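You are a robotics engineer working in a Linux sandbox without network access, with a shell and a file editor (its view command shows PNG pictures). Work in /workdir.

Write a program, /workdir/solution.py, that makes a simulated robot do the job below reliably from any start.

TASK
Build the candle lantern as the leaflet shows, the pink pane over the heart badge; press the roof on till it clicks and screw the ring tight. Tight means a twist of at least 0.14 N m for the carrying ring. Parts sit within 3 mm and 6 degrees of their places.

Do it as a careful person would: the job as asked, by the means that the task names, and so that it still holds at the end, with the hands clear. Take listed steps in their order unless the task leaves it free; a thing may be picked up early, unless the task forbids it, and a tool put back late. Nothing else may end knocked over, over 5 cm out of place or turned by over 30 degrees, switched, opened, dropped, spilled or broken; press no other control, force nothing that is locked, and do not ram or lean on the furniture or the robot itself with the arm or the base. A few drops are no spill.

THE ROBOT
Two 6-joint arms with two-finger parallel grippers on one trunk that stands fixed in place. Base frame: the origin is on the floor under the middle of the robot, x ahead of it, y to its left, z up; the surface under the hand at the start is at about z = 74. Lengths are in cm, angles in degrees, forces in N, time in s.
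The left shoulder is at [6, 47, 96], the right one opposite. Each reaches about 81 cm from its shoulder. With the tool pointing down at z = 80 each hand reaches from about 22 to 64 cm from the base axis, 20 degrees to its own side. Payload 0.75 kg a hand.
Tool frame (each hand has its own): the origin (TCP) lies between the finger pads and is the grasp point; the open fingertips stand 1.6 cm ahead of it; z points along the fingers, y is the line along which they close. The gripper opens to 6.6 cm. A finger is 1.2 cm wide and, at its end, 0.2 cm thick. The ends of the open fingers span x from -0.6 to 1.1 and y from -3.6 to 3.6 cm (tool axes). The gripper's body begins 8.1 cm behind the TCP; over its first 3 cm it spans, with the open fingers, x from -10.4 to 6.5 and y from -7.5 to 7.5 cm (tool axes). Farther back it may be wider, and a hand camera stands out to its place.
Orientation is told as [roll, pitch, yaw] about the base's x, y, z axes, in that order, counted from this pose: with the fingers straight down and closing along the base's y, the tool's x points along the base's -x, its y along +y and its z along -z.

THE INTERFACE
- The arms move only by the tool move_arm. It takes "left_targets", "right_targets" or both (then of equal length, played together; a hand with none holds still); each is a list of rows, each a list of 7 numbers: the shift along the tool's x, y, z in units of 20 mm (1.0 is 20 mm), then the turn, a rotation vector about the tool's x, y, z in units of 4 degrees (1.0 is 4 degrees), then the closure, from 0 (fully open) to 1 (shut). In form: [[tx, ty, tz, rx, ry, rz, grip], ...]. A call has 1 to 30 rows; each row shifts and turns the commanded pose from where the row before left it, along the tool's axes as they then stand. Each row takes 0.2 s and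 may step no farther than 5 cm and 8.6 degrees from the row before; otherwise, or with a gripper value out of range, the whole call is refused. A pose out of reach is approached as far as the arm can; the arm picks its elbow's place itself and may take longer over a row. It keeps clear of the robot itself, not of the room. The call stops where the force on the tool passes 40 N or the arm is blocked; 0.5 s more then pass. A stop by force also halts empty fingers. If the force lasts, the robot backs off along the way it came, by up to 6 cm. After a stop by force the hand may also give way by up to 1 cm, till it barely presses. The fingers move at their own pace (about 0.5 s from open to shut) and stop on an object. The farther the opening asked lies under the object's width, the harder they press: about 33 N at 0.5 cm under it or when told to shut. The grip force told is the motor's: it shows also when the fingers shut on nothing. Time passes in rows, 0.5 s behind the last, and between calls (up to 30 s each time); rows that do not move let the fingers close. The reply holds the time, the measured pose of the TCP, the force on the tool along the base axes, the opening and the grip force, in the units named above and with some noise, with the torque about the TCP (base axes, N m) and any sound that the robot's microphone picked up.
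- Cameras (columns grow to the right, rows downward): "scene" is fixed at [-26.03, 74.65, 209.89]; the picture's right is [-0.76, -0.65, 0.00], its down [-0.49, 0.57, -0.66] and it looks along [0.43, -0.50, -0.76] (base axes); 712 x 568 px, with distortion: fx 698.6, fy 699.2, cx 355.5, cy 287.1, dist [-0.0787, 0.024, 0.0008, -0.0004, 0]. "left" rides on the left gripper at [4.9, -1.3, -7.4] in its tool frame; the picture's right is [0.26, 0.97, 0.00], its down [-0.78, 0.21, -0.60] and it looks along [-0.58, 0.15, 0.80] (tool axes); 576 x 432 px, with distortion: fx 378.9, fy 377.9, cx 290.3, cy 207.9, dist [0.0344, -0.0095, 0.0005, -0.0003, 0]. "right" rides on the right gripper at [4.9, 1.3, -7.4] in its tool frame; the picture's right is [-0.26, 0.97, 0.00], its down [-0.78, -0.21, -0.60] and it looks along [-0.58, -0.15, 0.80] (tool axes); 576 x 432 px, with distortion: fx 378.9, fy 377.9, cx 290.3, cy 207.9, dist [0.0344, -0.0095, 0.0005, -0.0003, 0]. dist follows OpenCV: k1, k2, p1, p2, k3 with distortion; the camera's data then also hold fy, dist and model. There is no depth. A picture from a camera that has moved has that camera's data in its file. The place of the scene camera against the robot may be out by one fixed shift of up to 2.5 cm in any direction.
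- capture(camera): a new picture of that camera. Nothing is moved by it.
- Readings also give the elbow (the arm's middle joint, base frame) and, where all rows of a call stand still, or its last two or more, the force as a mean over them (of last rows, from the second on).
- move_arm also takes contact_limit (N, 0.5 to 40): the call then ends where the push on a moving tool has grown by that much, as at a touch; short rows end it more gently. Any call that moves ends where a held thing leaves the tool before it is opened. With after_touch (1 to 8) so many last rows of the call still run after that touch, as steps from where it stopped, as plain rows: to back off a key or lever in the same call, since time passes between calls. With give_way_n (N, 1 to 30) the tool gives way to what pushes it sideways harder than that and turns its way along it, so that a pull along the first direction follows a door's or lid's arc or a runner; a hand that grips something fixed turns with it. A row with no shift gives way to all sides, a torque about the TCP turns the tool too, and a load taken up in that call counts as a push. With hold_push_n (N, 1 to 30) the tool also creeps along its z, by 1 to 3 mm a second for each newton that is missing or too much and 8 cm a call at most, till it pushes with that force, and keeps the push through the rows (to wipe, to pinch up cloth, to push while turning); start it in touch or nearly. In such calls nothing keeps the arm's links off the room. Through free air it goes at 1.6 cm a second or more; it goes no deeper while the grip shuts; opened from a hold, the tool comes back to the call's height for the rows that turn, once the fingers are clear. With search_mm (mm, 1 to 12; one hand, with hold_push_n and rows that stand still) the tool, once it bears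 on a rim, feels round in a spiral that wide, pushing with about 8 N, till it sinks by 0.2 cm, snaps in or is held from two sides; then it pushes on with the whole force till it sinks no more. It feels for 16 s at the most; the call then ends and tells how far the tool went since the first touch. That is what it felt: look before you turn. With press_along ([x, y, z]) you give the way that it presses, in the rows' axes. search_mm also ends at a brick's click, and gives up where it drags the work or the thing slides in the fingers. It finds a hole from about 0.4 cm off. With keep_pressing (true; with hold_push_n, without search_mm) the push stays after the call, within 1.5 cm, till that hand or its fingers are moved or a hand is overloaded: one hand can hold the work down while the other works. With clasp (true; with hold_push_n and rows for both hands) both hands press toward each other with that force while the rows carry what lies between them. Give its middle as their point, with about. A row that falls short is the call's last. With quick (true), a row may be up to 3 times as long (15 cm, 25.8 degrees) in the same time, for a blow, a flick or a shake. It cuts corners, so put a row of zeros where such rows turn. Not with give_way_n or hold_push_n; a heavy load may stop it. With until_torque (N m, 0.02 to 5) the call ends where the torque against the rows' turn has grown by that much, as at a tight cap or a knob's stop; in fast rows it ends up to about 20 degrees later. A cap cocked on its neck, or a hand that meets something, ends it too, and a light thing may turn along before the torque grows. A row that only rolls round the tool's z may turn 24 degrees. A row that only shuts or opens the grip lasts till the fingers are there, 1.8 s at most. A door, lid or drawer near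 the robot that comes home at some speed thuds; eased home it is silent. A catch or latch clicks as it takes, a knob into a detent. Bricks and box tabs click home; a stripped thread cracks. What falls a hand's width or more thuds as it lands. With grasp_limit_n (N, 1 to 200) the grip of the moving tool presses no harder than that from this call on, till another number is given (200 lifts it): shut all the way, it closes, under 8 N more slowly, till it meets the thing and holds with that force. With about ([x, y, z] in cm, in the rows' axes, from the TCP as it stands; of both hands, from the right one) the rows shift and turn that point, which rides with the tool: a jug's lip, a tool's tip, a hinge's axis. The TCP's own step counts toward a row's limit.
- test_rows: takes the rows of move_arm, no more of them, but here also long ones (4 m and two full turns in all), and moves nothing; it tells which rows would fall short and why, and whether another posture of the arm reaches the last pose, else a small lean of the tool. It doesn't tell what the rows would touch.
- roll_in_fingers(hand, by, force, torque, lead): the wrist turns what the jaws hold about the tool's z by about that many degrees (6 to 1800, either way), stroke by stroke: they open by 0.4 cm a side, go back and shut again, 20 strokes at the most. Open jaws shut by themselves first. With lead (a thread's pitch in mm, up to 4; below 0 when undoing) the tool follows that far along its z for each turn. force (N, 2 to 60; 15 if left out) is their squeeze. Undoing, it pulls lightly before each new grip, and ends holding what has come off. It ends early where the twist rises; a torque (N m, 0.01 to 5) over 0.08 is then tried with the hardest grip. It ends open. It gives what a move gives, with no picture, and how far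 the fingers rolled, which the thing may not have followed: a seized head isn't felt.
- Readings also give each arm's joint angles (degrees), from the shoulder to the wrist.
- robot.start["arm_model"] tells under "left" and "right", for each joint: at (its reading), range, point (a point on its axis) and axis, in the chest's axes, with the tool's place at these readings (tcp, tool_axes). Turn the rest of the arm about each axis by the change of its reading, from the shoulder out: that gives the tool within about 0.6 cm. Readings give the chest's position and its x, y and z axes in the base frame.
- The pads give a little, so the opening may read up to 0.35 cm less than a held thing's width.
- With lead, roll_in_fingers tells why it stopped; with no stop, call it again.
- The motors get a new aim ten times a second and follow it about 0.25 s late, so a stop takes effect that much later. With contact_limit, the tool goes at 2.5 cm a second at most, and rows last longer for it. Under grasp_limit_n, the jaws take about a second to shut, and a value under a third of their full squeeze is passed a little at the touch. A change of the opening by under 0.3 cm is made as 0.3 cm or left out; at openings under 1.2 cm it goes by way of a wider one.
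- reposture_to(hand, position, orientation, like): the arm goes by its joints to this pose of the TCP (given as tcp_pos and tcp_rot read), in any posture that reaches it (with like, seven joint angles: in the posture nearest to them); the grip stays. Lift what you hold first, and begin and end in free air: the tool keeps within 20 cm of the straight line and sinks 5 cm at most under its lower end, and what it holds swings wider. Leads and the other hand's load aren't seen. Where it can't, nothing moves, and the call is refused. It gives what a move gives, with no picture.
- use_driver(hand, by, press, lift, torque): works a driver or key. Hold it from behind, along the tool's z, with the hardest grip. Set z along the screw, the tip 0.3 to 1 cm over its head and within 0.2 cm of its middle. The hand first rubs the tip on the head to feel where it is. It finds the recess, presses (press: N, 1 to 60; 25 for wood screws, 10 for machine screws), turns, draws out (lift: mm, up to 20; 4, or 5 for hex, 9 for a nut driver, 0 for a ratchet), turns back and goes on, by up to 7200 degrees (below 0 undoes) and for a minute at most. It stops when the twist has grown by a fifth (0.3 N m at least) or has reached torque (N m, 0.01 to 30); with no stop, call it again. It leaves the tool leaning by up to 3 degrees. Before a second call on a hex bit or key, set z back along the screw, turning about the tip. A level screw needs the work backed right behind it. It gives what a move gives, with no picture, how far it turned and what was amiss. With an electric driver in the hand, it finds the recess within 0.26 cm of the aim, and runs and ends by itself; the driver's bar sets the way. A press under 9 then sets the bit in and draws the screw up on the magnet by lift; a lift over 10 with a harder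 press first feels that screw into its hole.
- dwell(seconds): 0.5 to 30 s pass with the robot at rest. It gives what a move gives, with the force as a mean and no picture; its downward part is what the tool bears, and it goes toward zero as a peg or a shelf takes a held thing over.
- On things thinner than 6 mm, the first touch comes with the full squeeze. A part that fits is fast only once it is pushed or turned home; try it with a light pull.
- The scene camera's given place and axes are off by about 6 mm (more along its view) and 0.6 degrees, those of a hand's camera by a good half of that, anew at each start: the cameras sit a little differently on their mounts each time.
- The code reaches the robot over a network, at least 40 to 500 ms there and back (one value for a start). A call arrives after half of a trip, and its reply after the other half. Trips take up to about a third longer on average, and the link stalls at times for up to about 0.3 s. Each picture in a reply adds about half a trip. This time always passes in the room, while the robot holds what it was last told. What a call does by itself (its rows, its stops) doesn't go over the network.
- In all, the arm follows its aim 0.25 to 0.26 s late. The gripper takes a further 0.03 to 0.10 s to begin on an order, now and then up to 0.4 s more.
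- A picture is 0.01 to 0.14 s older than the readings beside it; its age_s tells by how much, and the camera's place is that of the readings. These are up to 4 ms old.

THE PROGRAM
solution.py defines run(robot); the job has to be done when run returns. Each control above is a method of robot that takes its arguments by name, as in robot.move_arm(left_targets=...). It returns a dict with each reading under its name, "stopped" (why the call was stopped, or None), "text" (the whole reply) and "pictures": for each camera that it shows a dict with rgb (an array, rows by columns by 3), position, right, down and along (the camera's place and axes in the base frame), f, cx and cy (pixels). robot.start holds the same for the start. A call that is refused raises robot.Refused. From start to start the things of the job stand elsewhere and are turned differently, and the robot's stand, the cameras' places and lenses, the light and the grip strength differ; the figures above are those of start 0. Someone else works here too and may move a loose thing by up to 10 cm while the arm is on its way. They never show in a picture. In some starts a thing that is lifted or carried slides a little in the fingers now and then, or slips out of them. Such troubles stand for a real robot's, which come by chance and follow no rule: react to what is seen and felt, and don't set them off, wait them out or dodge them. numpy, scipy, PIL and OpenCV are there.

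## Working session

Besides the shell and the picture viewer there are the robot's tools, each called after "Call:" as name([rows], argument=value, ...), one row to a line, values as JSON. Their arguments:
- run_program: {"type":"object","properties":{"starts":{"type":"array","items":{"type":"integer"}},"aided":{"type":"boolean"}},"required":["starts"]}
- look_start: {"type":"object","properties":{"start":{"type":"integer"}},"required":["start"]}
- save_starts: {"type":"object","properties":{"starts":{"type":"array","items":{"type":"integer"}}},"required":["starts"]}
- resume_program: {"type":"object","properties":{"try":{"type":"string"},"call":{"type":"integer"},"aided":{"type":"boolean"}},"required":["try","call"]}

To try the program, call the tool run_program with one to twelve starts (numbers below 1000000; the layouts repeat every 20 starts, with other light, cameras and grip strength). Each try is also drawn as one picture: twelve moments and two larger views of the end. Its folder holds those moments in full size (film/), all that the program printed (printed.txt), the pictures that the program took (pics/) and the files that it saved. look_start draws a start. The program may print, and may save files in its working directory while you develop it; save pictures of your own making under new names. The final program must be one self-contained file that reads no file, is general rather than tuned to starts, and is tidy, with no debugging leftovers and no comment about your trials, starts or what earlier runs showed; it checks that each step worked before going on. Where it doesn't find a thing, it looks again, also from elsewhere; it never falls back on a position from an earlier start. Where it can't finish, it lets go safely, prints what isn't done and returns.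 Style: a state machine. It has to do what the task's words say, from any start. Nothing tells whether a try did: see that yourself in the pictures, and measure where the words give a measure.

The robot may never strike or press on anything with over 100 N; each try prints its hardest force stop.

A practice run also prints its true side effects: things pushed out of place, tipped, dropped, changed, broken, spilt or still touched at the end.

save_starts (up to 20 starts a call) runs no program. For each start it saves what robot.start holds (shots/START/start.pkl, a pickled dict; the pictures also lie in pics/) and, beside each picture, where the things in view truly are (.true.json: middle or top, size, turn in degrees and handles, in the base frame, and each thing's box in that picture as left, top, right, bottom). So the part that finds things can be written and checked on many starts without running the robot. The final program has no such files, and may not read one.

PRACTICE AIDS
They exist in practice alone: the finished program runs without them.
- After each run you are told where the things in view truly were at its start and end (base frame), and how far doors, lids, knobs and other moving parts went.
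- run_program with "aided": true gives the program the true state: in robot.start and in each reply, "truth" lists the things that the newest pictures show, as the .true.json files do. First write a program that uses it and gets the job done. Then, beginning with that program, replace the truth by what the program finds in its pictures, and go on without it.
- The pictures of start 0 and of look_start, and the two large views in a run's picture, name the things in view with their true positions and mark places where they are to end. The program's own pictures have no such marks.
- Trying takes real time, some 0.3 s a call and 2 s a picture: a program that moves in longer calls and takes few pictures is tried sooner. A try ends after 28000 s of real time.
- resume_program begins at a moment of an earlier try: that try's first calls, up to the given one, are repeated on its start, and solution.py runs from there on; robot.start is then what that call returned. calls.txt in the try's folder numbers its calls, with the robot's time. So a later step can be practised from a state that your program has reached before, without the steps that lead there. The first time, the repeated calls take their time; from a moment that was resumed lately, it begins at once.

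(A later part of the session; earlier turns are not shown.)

```bash
cd /workdir && cat src/c_arm.py src/d_bodies.py src/e_things.py
```

```text
# ----------------------------------------------------------------------------------------------
# The arms. Joints: waist, shoulder, elbow, forearm roll, wrist bend, tool roll
# ----------------------------------------------------------------------------------------------
UPPER_ARM, FOREARM, HAND = np.array([5.955, 0.0, 30.0]), 30.0, 19.97
JOINT_AXES = (Z, Y, Y, Z, Y, Z)
JOINT_RANGE = np.array([(-170, 170), (-100, 66), (30, 170), (-120, 120), (12, 122), (-171, 171)], float)
JOINT_PLAY = np.array([0.27, 0.66, 0.38, 0.22, 0.04, 0.27])
JOINT_STIFFNESS = np.array([43.0, 265.0, 227.0, 10.4, 37.0, 10.4])  # N m per radian
FULL_OPENING = 6.6


def links(shoulder, joints):
    """The poses after each joint, and last that of the tool."""
    out = [pose(None, shoulder)]
    for angle, axis, length in zip(joints, JOINT_AXES, (0 * Z, 0 * Z, UPPER_ARM, FOREARM * Z, 0 * Z, 0 * Z)):
        out.append(out[-1] @ pose(rot(axis * np.radians(angle)), length))
    return out[1:] + [out[-1] @ shift(z=HAND)]


def joints_for(shoulder, tool):
    """The joint angles for a tool pose, elbow up; a pose out of reach gives a straight elbow."""
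    wrist = tool[:3, 3] - HAND * tool[:3, 2] - shoulder
    upper, lean = norm(UPPER_ARM), np.arctan2(UPPER_ARM[0], UPPER_ARM[2])
    bend = np.arccos(np.clip((wrist @ wrist - upper ** 2 - FOREARM ** 2) / (2 * upper * FOREARM), -1.0, 1.0))
    waist = np.arctan2(wrist[1], wrist[0])
    lift = (np.arctan2(np.hypot(wrist[0], wrist[1]), wrist[2]) - lean
            - np.arctan2(FOREARM * np.sin(bend), upper + FOREARM * np.cos(bend)))
    rest = (rot(Z * waist) @ rot(Y * (lift + bend + lean))).T @ tool[:3, :3]
    return np.degrees([waist, lift, bend + lean, np.arctan2(rest[1, 2], rest[0, 2]),
                       np.arccos(np.clip(rest[2, 2], -1.0, 1.0)), np.arctan2(rest[2, 1], -rest[2, 0])])


def camera_pose(data):
    axes = np.column_stack([data["right"], data["down"], data["along"]])
    return pose(Rotation.from_matrix(axes).as_matrix(), data["position"])


class Arm:
    """One arm: what it reads, by how much that is wrong, and what it was last told."""

    def __init__(self, side, start):
        self.side = side
        self.shoulder = np.add(start["chest position"], start["arm_model"][side]["point"][1])
        self.error = np.zeros(12)  # joint offsets, shift of the shoulder, turn of the camera about the TCP
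        self.read(start)
        self.command, self.grip = self.reading, 0.0
        self.bias, self.doubt = np.zeros(6), np.full(6, 4.0)  # of the command against the joints
        self.nominal_mount = self.mount = inv(self.reading) @ camera_pose(start["pictures"][side])
        self.greys = []
        self.load, self.grasp, self.origin = None, None, None  # the thing in the fingers, how and where it was taken
        self.hold = np.eye(4)  # its pose in the tool's axes

    def read(self, reply):
        angles = Rotation.from_euler("xyz", reply[self.side + "_tcp_rot"], degrees=True)
        self.reading = pose(angles.as_matrix() @ TOOL_DOWN, reply[self.side + "_tcp_pos"])
        self.joints = joints_for(self.shoulder, self.reading)
        self.opening, self.twist = reply[self.side + "_opening"], reply[self.side + "_torque"][2]

    def true_links(self, joints, error=None):
        error = self.error if error is None else error
        return links(self.shoulder + error[6:9], joints + error[:6])

    def tool_at(self, joints):
        return self.true_links(joints)[-1]

    def camera_at(self, joints, error=None):
        error = self.error if error is None else error
        return self.true_links(joints, error)[-1] @ pose(rot(np.radians(error[9:]))) @ self.mount

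    @property
    def tool(self):
        return self.tool_at(self.joints)

    def solve(self, tool):
        return joints_for(self.shoulder + self.error[6:9], tool) - self.error[:6]

    @staticmethod
    def ease(joints):
        """How many degrees are left to the nearest end of a joint's useful range."""
        return float(np.min(np.minimum(joints - JOINT_RANGE[:, 0], JOINT_RANGE[:, 1] - joints)))

    def line(self, start, goal, step=2.0):
        """The joint path that takes the tool straight from one pose to another."""
        distance, angle = gap(start, goal)
        count = int(np.ceil(max(distance / step, angle / 6.0, 1e-9)))
        return [self.solve(blend(start, goal, (k + 1) / count)) for k in range(count)]

    def sweep(self, start, goal):
        """The path that takes the joints evenly from one posture to another."""
        distance, angle = gap(self.tool_at(start), self.tool_at(goal))
        count = int(np.ceil(max(distance / 3.0, angle / 7.0, np.abs(goal - start).max() / 7.5, 1e-9)))
        return [start + (goal - start) * (k + 1) / count for k in range(count)]

    def rows_to(self, joints):
        """The rows that take the command to a posture."""
        goal = links(self.shoulder, joints)[-1]
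        distance, angle = gap(self.command, goal)
        count = int(np.ceil(max(distance / 4.8, angle / 8.4, 1e-9)))
        rows = []
        for left in range(count, 0, -1):
            following = blend(self.command, goal, 1.0 / left)
            step = inv(self.command) @ following
            rows.append([*(step[:3, 3] / 2.0).tolist(), *(np.degrees(rotvec(step)) / 4.0).tolist(), self.grip])
            self.command = following
        return rows

    def rows_along(self, path):
        """Rows for a joint path: each joint is led by its friction's play, and left in the middle of it."""
        rows, before, sense = [], self.joints, np.zeros(6)
        for joints in path:
            sense = np.clip((joints - before) / 0.03, -1.0, 1.0)
            rows += self.rows_to(joints + self.bias + sense * JOINT_PLAY)
            before = joints
        rows += 2 * self.rows_to(path[-1] + self.bias + sense * JOINT_PLAY)
        return rows + self.rows_to(path[-1] + self.bias), sense

    def learn(self, start, goal, sense):
        """Takes a share of what each driven joint missed its goal by into the command's bias."""
        self.doubt += 0.05 + (np.abs(goal - start).max() / 15.0) ** 2
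        share = self.doubt / (self.doubt + 1.0) * (np.abs(sense) > 0.99)
        self.bias += share * np.clip(goal - self.joints, -1.5, 1.5)
        self.doubt *= 1.0 - share

    def wind_up(self, joints, force):
        """How far the command has to lie beyond a posture for the tool to push straight down with a force."""
        chain = self.true_links(joints)
        torques = [np.cross(chain[-1][:3, 3] - link[:3, 3], -force * Z) @ link[:3, :3] @ axis / 100
                   for link, axis in zip(chain, JOINT_AXES)]
        return np.degrees(torques / JOINT_STIFFNESS)

    def restart(self):
        """After a call that was cut short, the command stands where the tool stands."""
        self.command = links(self.shoulder, self.joints + self.bias)[-1]
        self.doubt = np.full(6, 4.0)

    def trim(self, goal, tip):
        """The posture for a small correction of a point on the tool; the wrist alone does it where it can."""
        here = self.tool @ shift(*tip)
        scale = np.concatenate([[0.04, 0.04, 0.15], np.radians([0.6, 0.6, 0.4])])
        wanted = offset(here, goal @ shift(*tip)) / scale
        slopes = np.column_stack([offset(here, self.tool_at(self.joints + step) @ shift(*tip)) / scale
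                                  for step in np.eye(6)[3:]])
        turns = np.linalg.lstsq(slopes, wanted, rcond=None)[0]
        if np.abs(wanted - slopes @ turns).max() < 0.8:
            return self.joints + np.concatenate([np.zeros(3), turns])
        return self.solve(goal)


# ----------------------------------------------------------------------------------------------
# Coarse bodies for keeping clear of things
# ----------------------------------------------------------------------------------------------
class Body:
    """A union of convex hulls, with points along their edges."""

    def __init__(self, corner_sets, spacing=0.8):
        planes, skin = [], []
        for corners in corner_sets:
            hull = ConvexHull(corners)
            planes.append(np.unique(hull.equations.round(4) + 0.0, axis=0))
            for face, (triangle, neighbours) in enumerate(zip(hull.simplices, hull.neighbors)):
                for k, other in enumerate(neighbours):
                    if other > face and hull.equations[face, :3] @ hull.equations[other, :3] < 0.999:
                        a, b = corners[np.delete(triangle, k)]
                        skin.append(np.linspace(a, b, int(norm(b - a) / spacing) + 2))
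        self.starts = np.cumsum([0] + [len(p) for p in planes[:-1]])
        self.planes, self.skin = np.concatenate(planes), np.unique(np.concatenate(skin).round(2), axis=0)
        self.middle = (self.skin.min(0) + self.skin.max(0)) / 2
        self.half = self.skin.max(0) - self.middle

    def distance(self, points, limit):
        points = points[(np.abs(points - self.middle) < self.half + limit).all(1)]
        if not len(points):
            return limit
        sides = points @ self.planes[:, :3].T + self.planes[:, 3]
        return min(limit, float(np.maximum.reduceat(sides, self.starts, axis=1).min()))


def separation(first, second, limit):
    """How far two (body, place) pairs are apart, up to a limit."""
    (a, at_a), (b, at_b) = first, second
    if norm(apply(at_a, a.middle) - apply(at_b, b.middle)) > norm(a.half) + norm(b.half) + limit:
        return limit
    between = inv(at_a) @ at_b
    return b.distance(apply(inv(between), a.skin), a.distance(apply(between, b.skin), limit))


def both_fingers(corner_sets, opening):
    return [(corners + (0, opening / 2, 0)) * (1, side, 1) for side in (1, -1) for corners in corner_sets]


FINGER_ROOT = [(-2.04, 0.48, -4.07), (2.07, 0.3, -4.07), (-2.04, 2.27, -4.07), (2.07, 2.27, -4.07)]
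FINGER_SEEN = np.concatenate([box((-0.165, 0.853), (0, 0.075), (1.6,)), FINGER_ROOT])
FINGER_FELT = np.concatenate([box((-0.17, 0.86), (0, 0.2), (1.6,)), FINGER_ROOT])
KNUCKLE = np.concatenate([box((-2.1, 2.1), (0.3, 2.3), (-4.0,)), box((-2.6, 2.62), (0.3, 2.3), (-4.9, -6.0)),
                          box((-2.0, 1.8), (0.3, 2.3), (-8.1,))])
PALM = [box((-2.8, 3.0), (-7.5, 7.5), (-11.1, -7.8)), box((3.0, 6.6), (-2.9, 2.9), (-10.5, -6.6)),
        box((-10.5, -2.0), (-2.6, 2.6), (-14.0, -8.0)), box((-3.5, 3.5), (-3.5, 3.5), (-23.0, -11.0))]
PALM_BODY, PALM_SHAPE = Body(PALM, 1.2), [Piece(corners, None) for corners in PALM]
STAND_BODY = Body([box((0.0, 17.2), (-60.0, 60.0), (70.0, 84.3))], 1.0)
STAND_SHAPE = [Piece(box((0.0, 16.0), (-60.0, 60.0), (70.0, 83.0)), None)]
FOREARM_BODY = Body([box((-3.0, 3.0), (-3.5, 3.5), (-2.0, FOREARM))], 2.0)


@functools.lru_cache(None)
def finger_body(opening):
    return Body(both_fingers([FINGER_FELT, KNUCKLE], opening), 0.6)


@functools.lru_cache(None)
def finger_shape(opening):
    return ([Piece(corners, "black") for corners in both_fingers([FINGER_SEEN], opening)]
            + [Piece(corners, None) for corners in both_fingers([KNUCKLE], opening)])


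# ----------------------------------------------------------------------------------------------
# The things of the job. Each has its origin in the middle of its foot
# ----------------------------------------------------------------------------------------------
TABLE, BOARD = 74.0, 1.2
POST_IN, POST_OUT, POST_TOP, FLOOR_TOP, GROOVE = 3.318, 4.494, 11.8, 1.8, 4.05
PANE_HALF, PANE_HEIGHT = 3.65, 10.0
CANDLE_RADIUS, CANDLE_HEIGHT = 1.9, 5.75
KNOB_TOP, STUD_TOP = 5.5, 6.3
LOOP_MIDDLE, LOOP_RADIUS, LOOP_OUTER = 2.8, 1.5, 1.8
CORNERS = [(1, 1), (-1, 1), (-1, -1), (1, -1)]
PANES = ["pink pane", "yellow pane", "blue pane", "green pane"]  # anticlockwise from the heart badge
ORDER = ["candle", *PANES, "roof", "ring"]
WORK_AREA = (16.0, 70.0, -56.0, 50.0)


class Thing:
    """A thing's looks and bulk, the ways it may rest, and where it is as far as that is known."""

    def __init__(self, name, shape, hulls, stances=(), slack=(2, 2, 1, 4, 4, 20), support=0.5, symmetry=1):
        self.name, self.shape, self.body = name, shape, Body(hulls)
        self.from_above = shape  # what of it can be relied on in a last look before it is taken
        self.core = max(shape, key=lambda piece: piece.radius * bool(piece.paint)).middle  # where its paint is
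        self.twins = [turn(Z, 360 * k / symmetry) for k in range(symmetry)]
        self.stances, self.slack, self.support = stances, np.array(slack, float), support
        self.holder, self.fitted = None, {}  # what it is fitted to, and the pieces of what is fitted to it
        self.place, self.done = None, False

    @property
    def place(self):
        if self.holder is None:
            return self.own_place
        return None if self.holder.place is None else self.holder.place @ self.own_place

    @place.setter
    def place(self, place):
        self.own_place = place if self.holder is None else inv(self.holder.place) @ place

    @property
    def outfit(self):
        return [piece for pieces in self.fitted.values() for piece in pieces]

    @property
    def middle(self):
        return apply(self.place, self.body.middle)

    def fit_to(self, holder, place):
        self.holder, self.place = holder, place
        holder.fitted[self.name] = [piece.moved(self.own_place, piece.paint if self.name == "roof" else None)
                                    for piece in self.shape]

    def come_off(self):
        del self.holder.fitted[self.name]
        self.own_place, self.holder = self.place, None


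def stances(heights, yaws, tilt=0.0):
    return [upright(0, 0, TABLE + height, yaw) @ turn(X, tilt) for height in heights for yaw in yaws]


def make_frame():
    posts = [box((x * POST_IN, x * POST_OUT), (y * POST_IN, y * POST_OUT), (FLOOR_TOP, POST_TOP)) for x, y in CORNERS]
    shape = [Piece(rounded_box(5, 5, 0.34, [(0.33, 0), (0, 0.33), (0, 1.51), (0.33, 1.84)]), "black"),
             Piece(lathe([(2.24, FLOOR_TOP), (2.24, 2.52), (2.16, 2.6)]), "brass")]
    hulls = [box((-5, 5), (-5, 5), (0, FLOOR_TOP)), lathe([(2.3, FLOOR_TOP), (2.3, 2.6)], 8)]
    return Thing("frame", shape + [Piece(post, "black") for post in posts], hulls + posts,
                 stances([0], range(0, 90, 15)))


def make_roof():
    skirt = box((-4.8, 4.8), (-4.8, 4.8), (0, 0.75))
    slopes = np.concatenate([box((-5.3, 5.3), (-5.3, 5.3), (0.75, 0.95)), box((-1.45, 1.45), (-1.45, 1.45), (3.2,))])
    knob, stud = [(1.5, 3.2), (1.5, 5.1), (1.12, KNOB_TOP)], [(0.25, KNOB_TOP), (0.25, STUD_TOP)]
    shape = [Piece(slopes, "black"), Piece(skirt, "black"), Piece(lathe(knob), "black"), Piece(lathe(stud, 12), "pale")]
    return Thing("roof", shape, [skirt, slopes, lathe(knob, 12), lathe(stud, 6)],
                 stances([0.8], range(0, 90, 15)), (2, 2, 1.5, 10, 10, 20), 0.6, 4)


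def make_ring():
    collar = [(0.94, 0), (0.99, 0.05), (0.99, 1.05), (0.65, 1.35)]
    shape = [Piece(corners, "brass") for corners in [lathe(collar)] + torus(LOOP_RADIUS, 0.28, LOOP_MIDDLE)]
    ring = Thing("ring", shape, [lathe(collar, 12)] + torus(LOOP_RADIUS, 0.3, LOOP_MIDDLE, 10),
                 stances([1.7], range(0, 360, 20), 102) + stances([BOARD], range(0, 180, 30)),
                 (1.5, 1.5, 1.5, 20, 20, 20), 0.42, 2)
    ring.core = ring.body.middle
    return ring


def make_candle():
    radius, height = CANDLE_RADIUS, CANDLE_HEIGHT
    profile = [(radius - 0.13, 0), (radius, 0.13), (radius, height - 0.13), (radius - 0.13, height)]
    return Thing("candle", [Piece(lathe(profile), "cream")], [lathe(profile[1:3], 12), lathe(profile[::3], 12)],
                 stances([0.6], [0]) + stances([radius + 0.4], range(0, 180, 15), 90), (2, 2, 2, 15, 15, 5),
                 0.55, 24)


def make_pane(name):
    slab, paint = box((-PANE_HALF, PANE_HALF), (-0.15, 0.15), (0, PANE_HEIGHT)), name.split()[0]
    pane = Thing(name, [Piece(slab, paint)], [slab], stances([1.3], range(0, 180, 15)),
                 (2, 2, 1, 0.05, 0.05, 20), symmetry=2)
    pane.from_above = [Piece(slab * (1, 1, 0.002) + (0, 0, 0.998 * PANE_HEIGHT), "glossy " + paint)]
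    return pane


def make_board(name, half_x, half_y, fittings):
    top = rounded_box(half_x, half_y, 0.8, [(0, 0), (0, BOARD)])
    return Thing(name, [Piece(top, "wood")] + [Piece(corners, None) for corners in fittings], [top] + fittings,
                 stances([0], range(0, 180, 10)), (3, 3, 0.1, 0.3, 0.3, 20), 0.4)


def make_things():
    holders = [box((-4.4, 4.4), (y - 0.8, y + 0.8), (BOARD, 3.0)) for y in (-7.5, -2.5, 2.5, 7.5)]
    pegs = [lathe([(0.3, BOARD), (0.3, 2.1)], 6) + (3.4 * side, -6.2 * side, 0) for side in (1, -1)]
    tent = np.concatenate([box((-21.5, 21.5), (-0.5, 19.3), (0,)), box((-21.5, 21.5), (14.4, 15.4), (27,))])
    beside = box((0, 70), (-40, -7), (0, 20))
    things = [make_frame(), make_roof(), make_ring(), make_candle(), *map(make_pane, PANES),
              make_board("pane board", 7.0, 10.4, holders), make_board("roof board", 8.4, 11.2, pegs),
              Thing("leaflet", [Piece(tent, None)], [tent]),
              Thing("next table", [Piece(beside * (1, 1, 0.01), None)], [beside])]
    return {thing.name: thing for thing in things}


# ----------------------------------------------------------------------------------------------
# Finding the things in pictures
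# ----------------------------------------------------------------------------------------------
LEAFLET_PRINTS = {"pink": [(-1.1, 18.3), (7.0, 4.9)], "yellow": [(9.8, 18.5), (10.0, 5.0)], "blue": [(16.7, 19.5)],
                  "green": [(-17.7, 7.7)], "black": [(14.0, 6.0), (18.2, 6.0)]}


def find_leaflet(pictures):
    """The leaflet's place, from the coloured drawings on its sloping face."""
    best = np.array([60.0, 0.0, -90.0])
    for span, count in (((16, 28, 30), (21, 36, 21)), ((2, 2, 4), (9, 9, 9))):
        axes = [np.linspace(-half, half, number) for half, number in zip(span, count)]
        trials = best + np.stack(np.meshgrid(*axes), -1).reshape(-1, 3)
        cos, sin, score = np.cos(np.radians(trials[:, 2])), np.sin(np.radians(trials[:, 2])), 0.0
        for paint, spots in LEAFLET_PRINTS.items():
            for x, z in np.reshape(np.array(spots)[:, None] + [(0, 0), (0.6, 0.8), (-0.6, -0.8)], (-1, 2)):
                y = 0.5625 * z
                score += np.sqrt(evidence(pictures, paint, np.column_stack([
                    trials[:, 0] + cos * x - sin * y, trials[:, 1] + sin * x + cos * y, 0 * cos + TABLE + z])))
        best = trials[np.argmax(score)]
    return upright(best[0], best[1], TABLE, best[2]) if score.max() > 6.0 else None


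def find_table_corner(pictures):
    """The near right corner of the table's top."""
    xs, ys = np.arange(50.0, 10.0, -0.25), np.arange(24.0, -66.0, -1.0)
    points = np.stack(np.meshgrid(xs, ys, [TABLE], indexing="ij"), -1)[:, :, 0]
    pale = evidence(pictures, "pale", points)
    top = (pale + evidence(pictures, "wood", points))[:, ys > -24].mean(1)
    near = np.argmax(np.cumsum(top - 0.35))
    return shift(xs[near], ys[np.argmax(np.cumsum(np.percentile(pale[:near], 70, axis=0) - 0.35))], TABLE)


def around(point, reach):
    """The area of the table within a reach of a point."""
    return np.repeat(point[:2], 2) + np.array([-reach, reach, -reach, reach])


def others_than(thing, things):
    """The known things apart from one, and from what is fitted to it."""
    return [other for other in things.values() if other.place is not None and thing not in (other, other.holder)]


def scenery_for(thing, things):
    """What may hide a thing, as (shape, place) pairs."""
    return [(other.shape, other.place) for other in others_than(thing, things)] + [(STAND_SHAPE, np.eye(4))]


def crowded(thing, place, things):
    """Whether the thing at a place would stand in the frame or reach well into the table or anything else."""
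    if apply(place, thing.body.skin)[:, 2].min() < TABLE - 1.0:
        return True
    for other in others_than(thing, things):
        if other.name == "frame" and norm((apply(place, thing.body.middle) - other.middle)[:2]) < 5.0:
            return True
        if separation((thing.body, place), (other.body, other.place), 0.0) < -1.0:
            return True
        if "board" in thing.name and "board" in other.name and gap(place, other.place)[0] < 12.0:
            return True
    return False


def refit(thing, pictures, things, guess, reaches=(10, 6, 4, 3, 2), slack=None, shape=None, leniency=1.0):
    """The thing's fit near a guessed place, or None if the pictures do not bear it out."""
    shape, slack = shape or thing.shape + thing.outfit, np.array(thing.slack if slack is None else slack, float)
    fit = fit_shape(pictures, shape, guess, slack, reaches, scenery=scenery_for(thing, things))
    return fit if fit.support > thing.support * leniency and fit.matched > 20 else None


def merit(fit):
    return fit.support * fit.matched ** 0.2


def best_turn(thing, pictures, things, place, pivot, slack=None, leniency=1.0):
    """The best fit of a thing that is turned any way about the upright line through a pivot, or None."""
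    fits = [refit(thing, pictures, things, shift(*pivot) @ turn(Z, yaw) @ shift(*-pivot) @ place, (8, 6, 4, 3),
                  slack, leniency=leniency) for yaw in range(0, 360, 30)]
    return max(filter(None, fits), key=merit, default=None)


def find(thing, pictures, things, area=WORK_AREA, leniency=1.0):
    """The best fit of a thing anywhere in an area, or None."""
    shape, paint, fits = thing.shape + thing.outfit, thing.shape[0].paint, []
    ways = [stance @ turn(Z, yaw) for stance in thing.stances for yaw in range(0, 360 if thing.outfit else 1, 90)]
    height = np.median([apply(stance, thing.core)[2] for stance in thing.stances])
    size = 2 * float(np.median(thing.body.half))
    for seed in seeds(pictures, paint, height, size, area, 5):
        around = seed + 0.3 * size * np.array([(0, 0, 0), X, -X, Y, -Y])
        rated = [(evidence([picture], paint, around).mean(), picture)
                 for picture in pictures if picture.shows(picture.project(around)).all()]
        rated = [(amount / norm(picture.eye - seed), picture) for amount, picture in rated
                 if amount >= 0.15 * max(amount for amount, _ in rated)]
        views = [picture for _, picture in sorted(rated, key=lambda pair: -pair[0])[:4]]
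        guesses = [shift(*(seed - apply(stance, thing.core))[:2]) @ stance for stance in ways]
        found = [refit(thing, views, things, guess, (10, 6, 4, 3), leniency=0.7 * leniency) for picture in views[:2]
                 for score, guess in hunt(picture, shape, guesses, 1.0 + 0.3 * size)[:2] if score > 0.12]
        found = list(filter(None, found))
        if found and thing.name == "ring":
            loop = max(found, key=merit).place
            found.append(best_turn(thing, views, things, loop, apply(loop, LOOP_MIDDLE * Z), leniency=leniency))
        fits += [fit for fit in found
                 if fit and fit.support > thing.support * leniency and not crowded(thing, fit.place, things)]
        if fits and max(fit.support for fit in fits) > 0.8:
            break
    return max(fits, key=merit, default=None)


def find_badge(frame, pictures, things):
    """By how many degrees the frame's axes have to be turned for the heart badge to be on their -y side."""
    scenery, scores = scenery_for(frame, things) + [(frame.shape, frame.place)], []
    for quarter in range(4):
        side = frame.place @ turn(Z, 90 * quarter)
        spot, beside = (apply(side, box(xs, (-5.2,), (0.7, 1.1))) for xs in ((-0.3, 0, 0.3), (-2.2, 2.2)))
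        score = 0.0
        for picture in pictures:
            if unit(picture.eye - spot[0]) @ side[:3, 1] < -0.1 and not hidden(spot, picture.eye, scenery).any():
                score += max(evidence([picture], paint, spot).mean() - evidence([picture], paint, beside).max()
                             for paint in ("pink", "red"))
                if things[PANES[0]].holder:
                    score += evidence([picture], "pink", apply(side, box((-2, 2), (-GROOVE,), (3, 9)))).min()
        scores.append(score)
    best, second = np.sort(scores)[:-3:-1]
    return 90.0 * np.argmax(scores) if best > 0.25 + 2 * max(second, 0.0) else None


def wick_contrast(place, picture):
    """How plainly a picture shows a wick on the top of a candle at a place; negative if that is on its foot."""
    patch = np.stack(np.meshgrid(*[np.linspace(-0.8, 0.8, 25)] * 2, [0.0]), -1)[:, :, 0]
    for sign, end in ((1, place @ shift(z=CANDLE_HEIGHT)), (-1, place)):
        pixels = picture.project(apply(end, patch))
        if sign * unit(picture.eye - end[:3, 3]) @ end[:3, 2] > 0.25 and picture.shows(pixels).all():
            bright = cv2.GaussianBlur(picture.colours(pixels).mean(-1), (0, 0), 0.7)
            return sign * float(np.abs(bright / cv2.medianBlur(bright, 5) - 1).max())
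    return 0.0
```

```bash
cd /workdir && cat src/f_rig.py
```

```text
# ----------------------------------------------------------------------------------------------
# Moving and looking
# ----------------------------------------------------------------------------------------------
class Setback(Exception):
    """A step did not go as meant."""


def hand_down(yaw, lean=0.0, bank=0.0):
    """A tool's orientation: its camera looks along the yaw, and the fingers lean that way from straight down."""
    return turn(Z, yaw) @ pose(TOOL_DOWN) @ turn(Y, -lean) @ turn(X, bank)


class Rig:
    """Both arms and their cameras, among the things that are known so far."""

    def __init__(self, robot, things):
        self.robot, self.things = robot, things
        self.arms = self.left, self.right = Arm("left", robot.start), Arm("right", robot.start)
        self.heard = ""
        self.setbacks, self.dice = 0, np.random.default_rng(0)

    def vary(self, step):
        """A random change that grows with each setback, so that a step is not tried the same way again."""
        return self.dice.uniform(-step, step) * min(self.setbacks, 3)

    def other(self, arm):
        return self.right if arm is self.left else self.left

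    @property
    def free_arms(self):
        return [arm for arm in self.arms if not arm.load]

    # -- Keeping clear

    def bodies(self, arm, joints, opening):
        """The arm's (body, place) pairs: forearm and palm first, then the fingers and what they hold."""
        chain = arm.true_links(joints)
        out = [(FOREARM_BODY, chain[2]), (PALM_BODY, chain[-1]), (finger_body(round(opening, 1)), chain[-1])]
        return out + ([(arm.load.body, chain[-1] @ arm.hold)] if arm.load else [])

    def clearance(self, arm, joints, opening=None, limit=2.0):
        """The least distance of the arm and its load from everything."""
        other = self.other(arm)
        near = [(thing.name, thing.body, thing.place) for thing in self.things.values()
                if thing.place is not None and thing not in (arm.load, other.load)]
        near += [("stand", STAND_BODY, np.eye(4))]
        near += [("arm", *pair) for pair in self.bodies(other, other.joints, other.opening)]
        for index, (body, place) in enumerate(self.bodies(arm, joints, arm.opening if opening is None else opening)):
            bulky = 0.3 if index < 2 else 0.0
            limit = min(limit, float((body.skin @ place[2, :3]).min() + place[2, 3] - TABLE - bulky))
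            for name, *pair in near:
                spare = 1.5 if name == "arm" else bulky
                limit = separation((body, place), pair, limit + spare) - spare
        return limit

    def raised(self, arm, joints, height):
        """The posture with the tool lifted to a height, and drawn in where that is out of reach."""
        tool = arm.tool_at(joints)
        if tool[2, 3] >= height:
            return joints
        tool = shift(z=height - tool[2, 3]) @ tool
        inward = unit((arm.shoulder - apply(tool, -HAND * Z)) * (1, 1, 0))
        for _ in range(30):
            lifted = arm.solve(tool)
            if lifted[2] > JOINT_RANGE[2, 0] + 10:
                break
            tool = shift(*inward) @ tool
        lifted[5] = joints[5] + wrap(lifted[5] - joints[5])
        return np.clip(lifted, *JOINT_RANGE.T)

    def exits(self, arm, joints, low):
        """Ways out of a posture into free air, each a list of postures."""
        backed = arm.solve(arm.tool_at(joints) @ shift(z=-6.0))
        starts = [[]] + ([[backed]] if arm.ease(backed) > 0 and abs(backed[5] - joints[5]) < 90 else [])
        heights = (low + 4, low + 8, low + 13, low + 19, TABLE + 36)
        return starts + [start + [self.raised(arm, ([joints] + start)[-1], height)] for start in starts
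                         for height in heights if height > arm.tool_at(([joints] + start)[-1])[2, 3] + 1.0]

    def route(self, arm, goal):
        """The postures by way of which the arm gets to a goal without touching anything, or None."""
        here, checked = arm.joints, {}
        ends = [(arm.tool_at(end), self.clearance(arm, end)) for end in (here, goal)]

        def needed(joints, room):
            tool = arm.tool_at(joints)
            return min([room] + [has - 0.2 + 0.06 * room * max(gap(tool, end)[0] - 2.0, 0.0) for end, has in ends])

        def free(a, b, room):
            key = (a.tobytes(), b.tobytes(), room)
            if key not in checked:
                checked[key] = all(self.clearance(arm, joints) > needed(joints, room) for joints in arm.sweep(a, b))
            return checked[key]

        def effort(way):
            return sum(15.0 + np.abs(b - a).max() + 2 * gap(arm.tool_at(a), arm.tool_at(b))[0]
                       for a, b in zip(way, way[1:]))

        low = min(tool[2, 3] for tool, _ in ends)
        outs, ins = self.exits(arm, here, low), self.exits(arm, goal, low)
        for room in (1.6, 0.7):
            if free(here, goal, room):
                return [goal]
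            leaving, coming = ([way for way in ([end] + way for way in ways)
                                if all(free(a, b, room) for a, b in zip(way, way[1:]))]
                               for end, ways in ((here, outs), (goal, ins)))
            for middle in ([], [self.rest(arm, (here[5] + goal[5]) / 2)]):
                for way in sorted((out + middle + back[::-1] for out in leaving for back in coming), key=effort):
                    if all(free(a, b, room) for a, b in zip(way, way[1:])):
                        return way[1:]
        return None

    @staticmethod
    def rest(arm, roll):
        """A posture high up on the arm's own side."""
        return np.array([-np.sign(arm.shoulder[1]) * 22.0, -18.0, 95.0, 0.0, 100.0, roll])

    # -- Moving

    def send(self, arm, rows, **options):
        """Plays rows; returns why they were cut short, if they were."""
        for first in range(0, len(rows), 30):
            try:
                reply = self.robot.move_arm(**{arm.side + "_targets": rows[first:first + 30]}, **options)
            except self.robot.Refused as refusal:
                raise Setback(f"a move was refused: {refusal}") from refusal
            for each in self.arms:
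                each.read(reply)
            if arm.load:
                arm.load.place = arm.tool @ arm.hold
            self.heard += str(reply.get("heard", ""))
            short = [key for key in reply if "out of reach" in key and key.startswith(arm.side)]
            if reply["stopped"] or short:
                arm.restart()
                return reply["stopped"] or short[0]
        return None

    def follow(self, arm, path, free=True):
        """Plays a joint path; a free one is expected to touch nothing."""
        start = arm.joints
        rows, sense = arm.rows_along(path)
        stopped = self.send(arm, rows)
        if stopped:
            raise Setback(f"the {arm.side} arm was stopped: {stopped}")
        if free:
            arm.learn(start, path[-1], sense)

    def glide(self, arm, goal, step=1.5, free=True, start=None):
        """Moves the tool in a straight line."""
        path = arm.line(arm.tool if start is None else start, goal, step)
        if min(arm.ease(joints) for joints in path) < -3.5:
            raise Setback(f"a move is out of the {arm.side} arm's reach")
        self.follow(arm, path, free)

    def travel(self, arm, goal):
        """Takes the arm to a posture, round whatever is in the way."""
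        way = self.route(arm, goal)
        if way is None:
            raise Setback(f"the {arm.side} arm finds no free way")
        for joints in way:
            if np.abs(joints - arm.joints).max() > 1.5 or joints is goal:
                self.follow(arm, arm.sweep(arm.joints, joints))

    def park(self, arm):
        """Takes an arm to its rest, after the other one if that is in the way, and opens an empty hand there."""
        if np.abs(arm.joints - self.rest(arm, 0.0)).max() > 4.0:
            if self.route(arm, self.rest(arm, 0.0)) is None:
                self.travel(self.other(arm), self.rest(self.other(arm), 0.0))
            self.travel(arm, self.rest(arm, 0.0))
        if not arm.load:
            self.set_fingers(arm, FULL_OPENING)

    def settle(self, arm, goal, tolerance, tip=(0.0, 0.0, 0.0), tries=6):
        """Corrects the tool till a point on it is within a tolerance of its goal across; tells if it got there."""
        for attempt in range(tries + 1):
            miss = offset(arm.tool @ shift(*tip), goal @ shift(*tip))
            if norm(miss[:2]) < tolerance and abs(miss[2]) < 0.1 + tolerance and np.degrees(norm(miss[3:])) < 0.8:
                return True
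            if attempt < tries:
                self.follow(arm, [arm.trim(goal, tip)])
        return False

    def push(self, arm, posture, forces, rolls=0.0, **options):
        """Bears straight down from a posture, with a row for each force and roll of the tool."""
        rows = []
        for force, roll in np.broadcast(forces, rolls):
            rolled = posture + (0, 0, 0, 0, 0, roll)
            rows += arm.rows_to(rolled + arm.bias + arm.wind_up(rolled, force))
        return self.send(arm, rows, **options)

    def set_fingers(self, arm, opening, force=200.0):
        if opening == FULL_OPENING and arm.opening > FULL_OPENING - 0.1:
            return
        arm.grip = float(np.clip(1.0 - opening / FULL_OPENING, 0.0, 1.0))
        self.send(arm, [[0.0] * 6 + [arm.grip]] * 2, grasp_limit_n=force)

    # -- Looking

    def develop(self, arm, data):
        """A picture of an arm's camera, with both hands masked in it."""
        joints = joints_for(arm.shoulder, camera_pose(data) @ inv(arm.nominal_mount))
        arm.greys.append(table_grey(data["rgb"]))
        picture = Picture(data, arm.camera_at(joints), np.median(arm.greys, axis=0))
        picture.arm, picture.joints, other = arm, joints, self.other(arm)
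        picture.passers = [(finger_shape(round(other.opening, 2)) + PALM_SHAPE, other.tool)]
        picture.blind |= picture.cover(finger_shape(round(arm.opening, 2)), picture.camera @ inv(arm.mount), 4)
        picture.murky |= picture.cover(*picture.passers[0], 5)
        return picture

    def capture(self, arm):
        return self.robot.capture(camera=arm.side)["pictures"][arm.side]

    def look(self, arm):
        return self.develop(arm, self.capture(arm))

    @staticmethod
    def aim(arm, point, distance, orientation, angle=25.0):
        """The posture with a point at a distance before the camera, seen between the fingers."""
        eye = arm.mount[:3, 3]
        sight = unit((-np.tan(np.radians(angle)), -eye[1] / 12.0, 1.0))
        return arm.solve(shift(*(point - apply(orientation, eye + distance * sight))) @ orientation)

    def fit_mount(self, arm, shots):
        """Finds where the camera really sits from the outline of the open fingers."""
        pictures = [Picture(data, arm.nominal_mount, table_grey(data["rgb"])) for data in shots]
        slack, reaches = np.array([0.4] * 3 + [0.35] * 3), (50, 40, 30, 20, 14, 8, 5, 3, 2)
        fits = [fit_shape(pictures, finger_shape(FULL_OPENING), shift(*guess), slack, reaches, np.eye(4))
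                for guess in 0.7 * np.array([0 * X, X, -X, Z, -Z])]
        fit = max(fits, key=lambda fit: fit.matched)
        if fit.support < 0.55:
            raise Setback(f"the {arm.side} camera does not see its fingers plainly")
        arm.mount = inv(fit.place) @ arm.nominal_mount


class Calibration:
    """A Kalman filter for the errors of both arms and the frame's place, fed with sightings of the frame."""

    SPREAD = np.array([1.5, 0.5, 0.6, 2.8, 2.8, 3.0, 0.7, 0.7, 0.7, 0.3, 0.3, 0.3])

    def __init__(self, arms, frame):
        self.arms, self.frame = arms, frame
        self.state, self.surprise = np.zeros(27), 0.0
        self.covariance = np.diag(np.concatenate([self.SPREAD, self.SPREAD, np.zeros(3)]) ** 2)

    def unpin(self, place, spread=10.0):
        """Forgets the frame's place, but for a guess."""
        self.state[24:] = place[0, 3], place[1, 3], yaw_of(place)
        self.covariance[24:] = self.covariance[:, 24:] = 0.0
        self.covariance[24:, 24:] = np.diag([spread, spread, 4 * spread]) ** 2
        self.frame.place = upright(*self.state[24:26], TABLE, self.state[26])

    def turn_frame(self, angle):
        self.state[26] = wrap(self.state[26] + angle)
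        self.frame.place = upright(*self.state[24:26], TABLE, self.state[26])

    def absorb(self, picture, fit):
        """Takes a sighting in, unless it is at odds with the earlier ones."""
        arm, first = picture.arm, 12 * self.arms.index(picture.arm)
        seen = fit.place @ turn(Z, 90 * round(wrap(self.state[26] - yaw_of(fit.place)) / 90))
        noise = (8 * np.linalg.inv(fit.information + 1e-6 * np.eye(6))
                 + np.diag([0.06] * 3 + [np.radians(0.15)] * 3) ** 2)

        def miss(state):
            camera = arm.camera_at(picture.joints, state[first:first + 12])
            return offset(picture.camera @ inv(camera) @ upright(*state[24:26], TABLE, state[26]), seen)

        state = self.state
        for _ in range(3):
            now = miss(state)
            slopes = np.column_stack([(now - miss(state + 0.01 * step)) / 0.01 for step in np.eye(27)])
            surprise = now + slopes @ (state - self.state)
            weight = np.linalg.inv(slopes @ self.covariance @ slopes.T + noise)
            gain = self.covariance @ slopes.T @ weight
            state = self.state + gain @ surprise
        self.surprise = float(surprise @ weight @ surprise)
        if self.surprise > 40.0:
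            return False
        self.state, self.covariance = state, self.covariance - gain @ slopes @ self.covariance
        self.arms[0].error, self.arms[1].error = state[:12].copy(), state[12:24].copy()
        self.frame.place = upright(*state[24:26], TABLE, state[26])
        picture.camera = arm.camera_at(picture.joints)
        return True
```

```bash
cd /workdir && cat src/g_eyes.py
```

```text
def heading(direction):
    return float(np.degrees(np.arctan2(direction[1], direction[0])))


def bearing(arm, point):
    return heading(point - arm.shoulder)


class Eyes:
    """Takes the hand cameras where they see what is needed, and keeps the things' places up to date."""

    def __init__(self, rig):
        self.rig, self.things, self.frame = rig, rig.things, rig.things["frame"]
        self.calibration = Calibration(rig.arms, self.frame)
        self.table_edge, self.oriented = None, False

    def view(self, arm, point, yaw, lean, distance, of, earlier=()):
        """A picture of a point from about the given direction, unlike earlier ones; None if the arm finds no place."""
        rig, other, options, yaw = self.rig, self.rig.other(arm), [], yaw + self.rig.vary(8.0)
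        scenery = [(thing.shape, thing.place) for thing in others_than(of, self.things)
                   if thing is not other.load and "board" not in thing.name] + [(STAND_SHAPE, np.eye(4))]
        hand = [(PALM_SHAPE + finger_shape(round(other.opening, 2)), other.tool)]
        halo = point + 2.0 * np.array([X, -X, Y, -Y, -Z, -2 * Z])
        panes = [thing for thing in (of, other.load) if thing and thing.name in PANES]
        for farther, turned, leaned, bank in itertools.product((0, 5, 11), (0, -20, 20, -40, 40), (0, -15, 15, 30),
                                                               (0, -20, 20)):
            joints = rig.aim(arm, point, distance + farther, hand_down(yaw + turned, lean + leaned, bank))
            eye = arm.camera_at(joints)[:3, 3]
            if arm.ease(joints) > 5 and not hidden(point[None], eye, scenery + hand)[0]:
                cost = 2 * farther + abs(turned) / 2 + abs(leaned) + abs(bank) + 8 * hidden(halo, eye, hand).sum()
                glare = any(abs(unit(eye - pane.middle) @ pane.place[:3, 1]) < 0.22 for pane in panes)
                alike = sum(ramp(abs(wrap(heading(eye - point) - heading(picture.eye - point))), 50.0, 20.0)
                            for picture in earlier)
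                options.append((cost + 40 * glare + 60 * alike, joints))
        roomy = (joints for _, joints in sorted(options, key=lambda option: option[0])
                 if rig.clearance(arm, joints, limit=3.0) > 2.5)
        for joints in itertools.islice(roomy, 6):
            with contextlib.suppress(Setback):
                rig.travel(arm, joints)
                return rig.look(arm)
        debug("view failed")  # DBG
        return None

    def sweep(self, arm):
        """Wide pictures of the table, one after the other."""
        side = np.sign(arm.shoulder[1])
        for x, y, distance, yaw, lean in ((42, 24, 50, 0, -5), (44, 2, 45, -30, 10), (34, 12, 44, -85, -8),
                                          (36, 33, 38, 10, -10), (22, 30, 36, -100, -15), (22, 26, 34, 100, -15),
                                          (48, 20, 36, -20, 10)):
            point, orientation = np.array([x, y * side, TABLE]), hand_down(yaw * side, lean)
            try:
                self.rig.travel(arm, self.rig.aim(arm, point, distance, orientation, 22.0))
            except Setback:
                continue
            yield self.rig.capture(arm)

    def survey(self):
        """Learns the cameras' mounts and the arms' errors, and where everything is."""
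        rig, shots = self.rig, {}
        for arm in rig.arms:
            rig.park(arm)
        for arm in rig.arms:
            shots[arm] = list(itertools.islice(self.sweep(arm), 4))
            rig.park(arm)
            rig.fit_mount(arm, shots[arm])
        pictures = [rig.develop(arm, data) for arm in rig.arms for data in shots[arm]]
        self.anchor(pictures)
        self.place_all(pictures)
        close = self.circle_frame(rig.left) + self.circle_frame(rig.right)
        self.place_all(pictures + close)
        self.orient_frame(close)

    def place_all(self, pictures):
        for picture in pictures:
            picture.camera = picture.arm.camera_at(picture.joints)
        for thing in others_than(self.frame, self.things):
            thing.place = None
        self.things["next table"].place = find_table_corner(pictures)
        self.table_edge = self.things["next table"].place[0, 3]
        self.things["leaflet"].place = find_leaflet(pictures)
        for name in [*PANES, "pane board", *PANES, "roof board", "roof", "candle", "ring"]:
            thing, mates = self.things[name], PANES if name == "pane board" else ["roof board"] * (name in ORDER[-2:])
            middles = [self.things[mate].middle for mate in mates if self.things[mate].place is not None]
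            area = around(np.median(middles, axis=0), 12.0 if name == "pane board" else 20.0) if middles else WORK_AREA
            fit = find(thing, pictures, self.things, area, 0.75)
            thing.place = fit.place if fit else None
        debug("all", [(n[:6], t.place) for n, t in self.things.items()], self.table_edge)  # DBG

    # -- The frame, which everything else is measured by

    def anchor(self, pictures):
        """Finds the frame afresh, in the place that most of the pictures agree on."""
        before, self.frame.place = self.frame.place, None
        fits = [(picture, find(self.frame, [picture], self.things, (18, 66, -30, 30))) for picture in pictures]
        fits = [(picture, fit) for picture, fit in fits if fit and fit.matched > 120]
        if not fits:
            self.frame.place = before
            raise Setback("the frame is not in sight")
        _, best = max(fits, key=lambda a: sum(fit.matched for _, fit in fits if gap(a[1].place, fit.place)[0] < 8)
                      + a[1].matched)
        self.calibration.unpin(best.place)
        for picture, fit in sorted(fits, key=lambda pair: -pair[1].matched):
            if gap(best.place, fit.place)[0] < 8:
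                self.calibration.absorb(picture, fit)
                debug("anchor", picture.arm.side, fit.matched, fit.support, self.calibration.surprise)  # DBG

    def sight_frame(self, picture, radius=0.0):
        """Feeds the frame's outline in a picture into the calibration; tells if it was where it is thought to be."""
        guess = self.frame.place
        if radius:
            guesses = [guess @ turn(Z, yaw) for yaw in range(-40, 41, 10)]
            guess = next(iter(hunt(picture, self.frame.shape + self.frame.outfit, guesses, radius)), (0, guess))[1]
        fit = refit(self.frame, [picture], self.things, guess, (14, 10, 6, 4, 2), (3, 3, 2, 5, 5, 20))
        taken = bool(fit) and fit.matched > 120 and self.calibration.absorb(picture, fit)
        debug("sight", picture.arm.side, fit and (fit.matched, fit.support), self.calibration.surprise, taken)  # DBG
        return taken

    def circle_frame(self, arm, angles=((0, 15), (70, 0), (-70, 0), (-150, -40))):
        """Pictures of the frame from several sides."""
        pictures, side = [], np.sign(arm.shoulder[1])
        for yaw, lean in angles:
            point = apply(self.frame.place, 3 * Z)
            picture = self.view(arm, point, bearing(arm, point) + side * yaw, lean, 30, self.frame)
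            if picture and self.sight_frame(picture, 2.5):
                pictures.append(picture)
        self.rig.park(arm)
        if not pictures:
            raise Setback("the frame is not where it was")
        return pictures

    def follow_frame(self, arm, spread):
        """Measures the frame's place anew after a push or a twist that may have shifted it a little."""
        self.calibration.unpin(self.frame.place, spread)
        self.circle_frame(arm, ((0, 15), (50, 15)))

    def orient_frame(self, pictures):
        """Turns the frame's axes by the heart badge, looking at one side after the other till that is seen."""
        for quarter in range(5):
            angle = find_badge(self.frame, pictures, self.things)
            if angle is not None:
                self.calibration.turn_frame(angle)
                self.oriented = True
                return
            side = self.frame.place @ turn(Z, 90 * quarter)
            spot, facing = apply(side, (0, -5.5, 1)), yaw_of(side) + 90
            for arm in sorted(self.rig.free_arms, key=lambda arm: abs(wrap(bearing(arm, spot) - facing))):
                picture = self.view(arm, spot, facing, 0, 26, self.frame)
                if picture:
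                    if not self.sight_frame(picture):
                        raise Setback("the frame is not where it was")
                    pictures.append(picture)
                    self.rig.park(arm)
                    break
        raise Setback("the heart badge is not in sight")

    def confirm_frame(self):
        """Makes sure of the frame's place with the free hands, and finds it again if it has been moved."""
        arms = self.rig.free_arms
        for arm in arms:
            self.rig.set_fingers(arm, FULL_OPENING)
        self.calibration.unpin(self.frame.place, 0.7)
        try:
            pictures = [picture for arm in arms for picture in self.circle_frame(arm, ((0, 15), (70, 0), (-70, 0)))]
        except Setback:
            self.oriented, pictures = False, []
            for arm in arms:
                pictures += [self.rig.develop(arm, data) for data in itertools.islice(self.sweep(arm), 1, 3)]
                self.rig.park(arm)
            self.anchor(pictures)
            pictures = [picture for arm in arms for picture in self.circle_frame(arm, ((0, 15), (70, 0), (-70, 0)))]
        if not self.oriented:
            self.orient_frame(pictures)

    # -- The parts

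    def inspect(self, arm, thing):
        """Refines a thing's place, and that of its board, from close by; forgets it if the thing is not there."""
        point, distance = thing.middle, 15 + 2.4 * float(thing.body.half.max())
        views = (self.view(arm, point, bearing(arm, point) + yaw, lean, distance, thing)
                 for yaw, lean in ((-35, 0), (40, 15), (-80, -15), (85, -15)))
        pictures = list(itertools.islice(filter(None, views), 2))
        board = self.things["pane board" if thing.name in PANES else "roof board"]
        if pictures and board.place is not None:
            slack = (0.5, 0.5, 0.1, 0.3, 0.3, 3.0)
            fit = (refit(board, pictures, self.things, board.place, (14, 10, 6, 4), slack, leniency=1.9)
                   or find(board, pictures, self.things, around(board.middle, 10.0), 1.9))
            board.place = fit.place if fit and fit.matched > 150 else board.place
        fit = find(thing, pictures, self.things, around(point, 6.0)) if pictures else None
        fit = fit and refit(thing, pictures, self.things, fit.place, (5, 4, 3, 3))
        debug("inspect", thing.name, len(pictures), fit and (fit.support, fit.matched, fit.place))  # DBG
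        thing.place = fit.place if fit else None
        return bool(fit)

    def locate(self, arm, thing):
        """Finds a thing exactly, where it was last seen or else anywhere on the table; tells if it did."""
        if thing.place is not None and self.inspect(arm, thing):
            return True
        for looker in [each for each in (arm, self.rig.other(arm)) if not each.load]:
            self.rig.park(self.rig.other(looker))
            pictures = []
            for data in self.sweep(looker):
                pictures.append(self.rig.develop(looker, data))
                fit = find(thing, pictures, self.things, leniency=0.75)
                if fit:
                    thing.place = fit.place
                    if looker is not arm:
                        self.rig.park(looker)
                    if self.inspect(arm, thing):
                        return True
        return False

    def gauge(self, thing, base, pictures, slack):
        """The nudge from where a thing is thought to be to where it is seen against a base thing, or None."""
        expected, base_slack = thing.place, np.array([0.25, 0.25, 0.15, 0.4, 0.4, 1.0])
        axes, lever = np.kron(np.eye(2), expected[:3, :3]), np.eye(6)
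        lever[:3, 3:] = np.cross(expected[:3, 3] - base.place[:3, 3], np.eye(3))
        information = axes @ np.diag(in_radians(np.array(slack, float)) ** -2) @ axes.T
        pull, anchored, seen = np.zeros(6), 0, 0
        for picture in pictures:
            own = picture.arm.load is thing
            anchor = refit(base, [picture], self.things, base.place, (10, 6, 4, 3, 2), base_slack,
                           leniency=1.0 if own else 0.65)
            if anchor is None and not own:
                debug("gauge no base")  # DBG
                snap("nobase", picture, [(base, base.place), (thing, expected)])  # DBG
                continue
            anchored += not own and anchor.support > base.support
            anchor = anchor or Fit(base.place, 0.0, 0, np.zeros((6, 6)))
            to_view = anchor.place @ inv(base.place)
            fit = refit(thing, [picture], self.things, to_view @ expected, (12, 8, 5, 3, 2), slack)
            debug("gauge", picture.arm.side, anchor.matched, anchor.support, offset(base.place, anchor.place) * [10, 10, 10, 57, 57, 57], fit and (fit.matched, fit.support, offset(expected, inv(to_view) @ fit.place) * [10, 10, 10, 57, 57, 57]))  # DBG
            snap("gauge", picture, [(base, anchor.place), (thing, fit.place if fit else to_view @ expected)])  # DBG
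            if fit:
                doubt = lever @ np.linalg.inv(anchor.information / 4 + np.diag(in_radians(base_slack) ** -2)) @ lever.T
                weight = fit.information / 4 @ np.linalg.inv(np.eye(6) + doubt @ fit.information / 4)
                information, seen = information + weight, seen + 1
                pull += weight @ offset(expected, inv(to_view) @ fit.place)
        if not anchored:
            raise Setback(f"the {base.name} is not where it was")
        if seen: debug("gauged", np.linalg.solve(information, pull) * [10, 10, 10, 57, 57, 57], np.sqrt(np.diag(np.linalg.inv(information))) * [10, 10, 10, 57, 57, 57])  # DBG
        return np.linalg.solve(information, pull) if seen else None

    def two_views(self, arm, point, turns, distance, base, lean=25):
        """Pictures of a point on a base thing, from directions that are turned away from the robot's stand."""
        pictures, side = [], np.sign(arm.shoulder[1])
        for turned in turns:
            picture = self.view(arm, point, bearing(arm, point) - side * turned, lean, distance, base, pictures)
            pictures += [picture] if picture else []
        return pictures

    def sits(self, part):
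        """Whether a part that was let go is seen at its place in the lantern."""
        base = self.things["roof"] if part.name == "ring" else self.frame
        point = apply(part.place, (0, 0, 2 * part.body.half[2] + 0.3))
        for arm in sorted(self.rig.free_arms, key=lambda arm: norm(arm.tool[:3, 3] - point)):
            self.rig.set_fingers(arm, FULL_OPENING)
            pictures = self.two_views(arm, point, (20, -35), 24, base, 0 if part.name == "candle" else 25)
            if pictures and part.name == "ring":
                fit = best_turn(part, pictures, self.things, part.place, part.middle, (0.3, 0.3, 0.3, 2.0, 2.0, 20.0))
                part.place = upright(*part.place[:3, 3], yaw_of(fit.place if fit else part.place))
            step = self.gauge(part, base, pictures, (0.5, 0.5, 0.8, 3.0, 3.0, 3.0)) if pictures else None
            if step is not None:
                seen = nudge(part.place, step)
                debug("sits", part.name, arm.side, apply(seen, part.body.middle) - part.middle, tilt_of(seen))  # DBG
                if norm(apply(seen, part.body.middle) - part.middle) < 0.45 and tilt_of(seen) < 6.0:
                    return True
            debug("SITS NOT", part.name, arm.side, len(pictures))  # DBG
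            self.rig.park(arm)
        return False

    def find_wick(self, arm, candle):
        """Turns the axes of a lying candle so that z points to its wick and y is level."""
        pictures = []
        for turned in (0, 35, -35):
            for sign in (1, -1):
                axis = sign * candle.place[:3, 2]
                picture = self.view(arm, candle.middle + 3.1 * axis, heading(-axis) + turned, 15, 18, candle)
                pictures += [picture] if picture else []
                fit = refit(candle, pictures[-1:], self.things, candle.place) if picture else None
                if picture and not fit:
                    raise Setback("the candle is no longer where it was")
                contrast = wick_contrast(fit.place, picture) if fit else 0.0
                debug("wick", sign, contrast)  # DBG
                if fit: snap("wick", picture, [(candle, fit.place)])  # DBG
                if abs(contrast) > 0.07:
                    axis = np.sign(contrast) * candle.place[:3, 2]
                    candle.place = frame_from(axis, np.cross(Z, axis), candle.middle - axis * CANDLE_HEIGHT / 2)
                    return
        raise Setback("the candle's wick is not in sight")
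```

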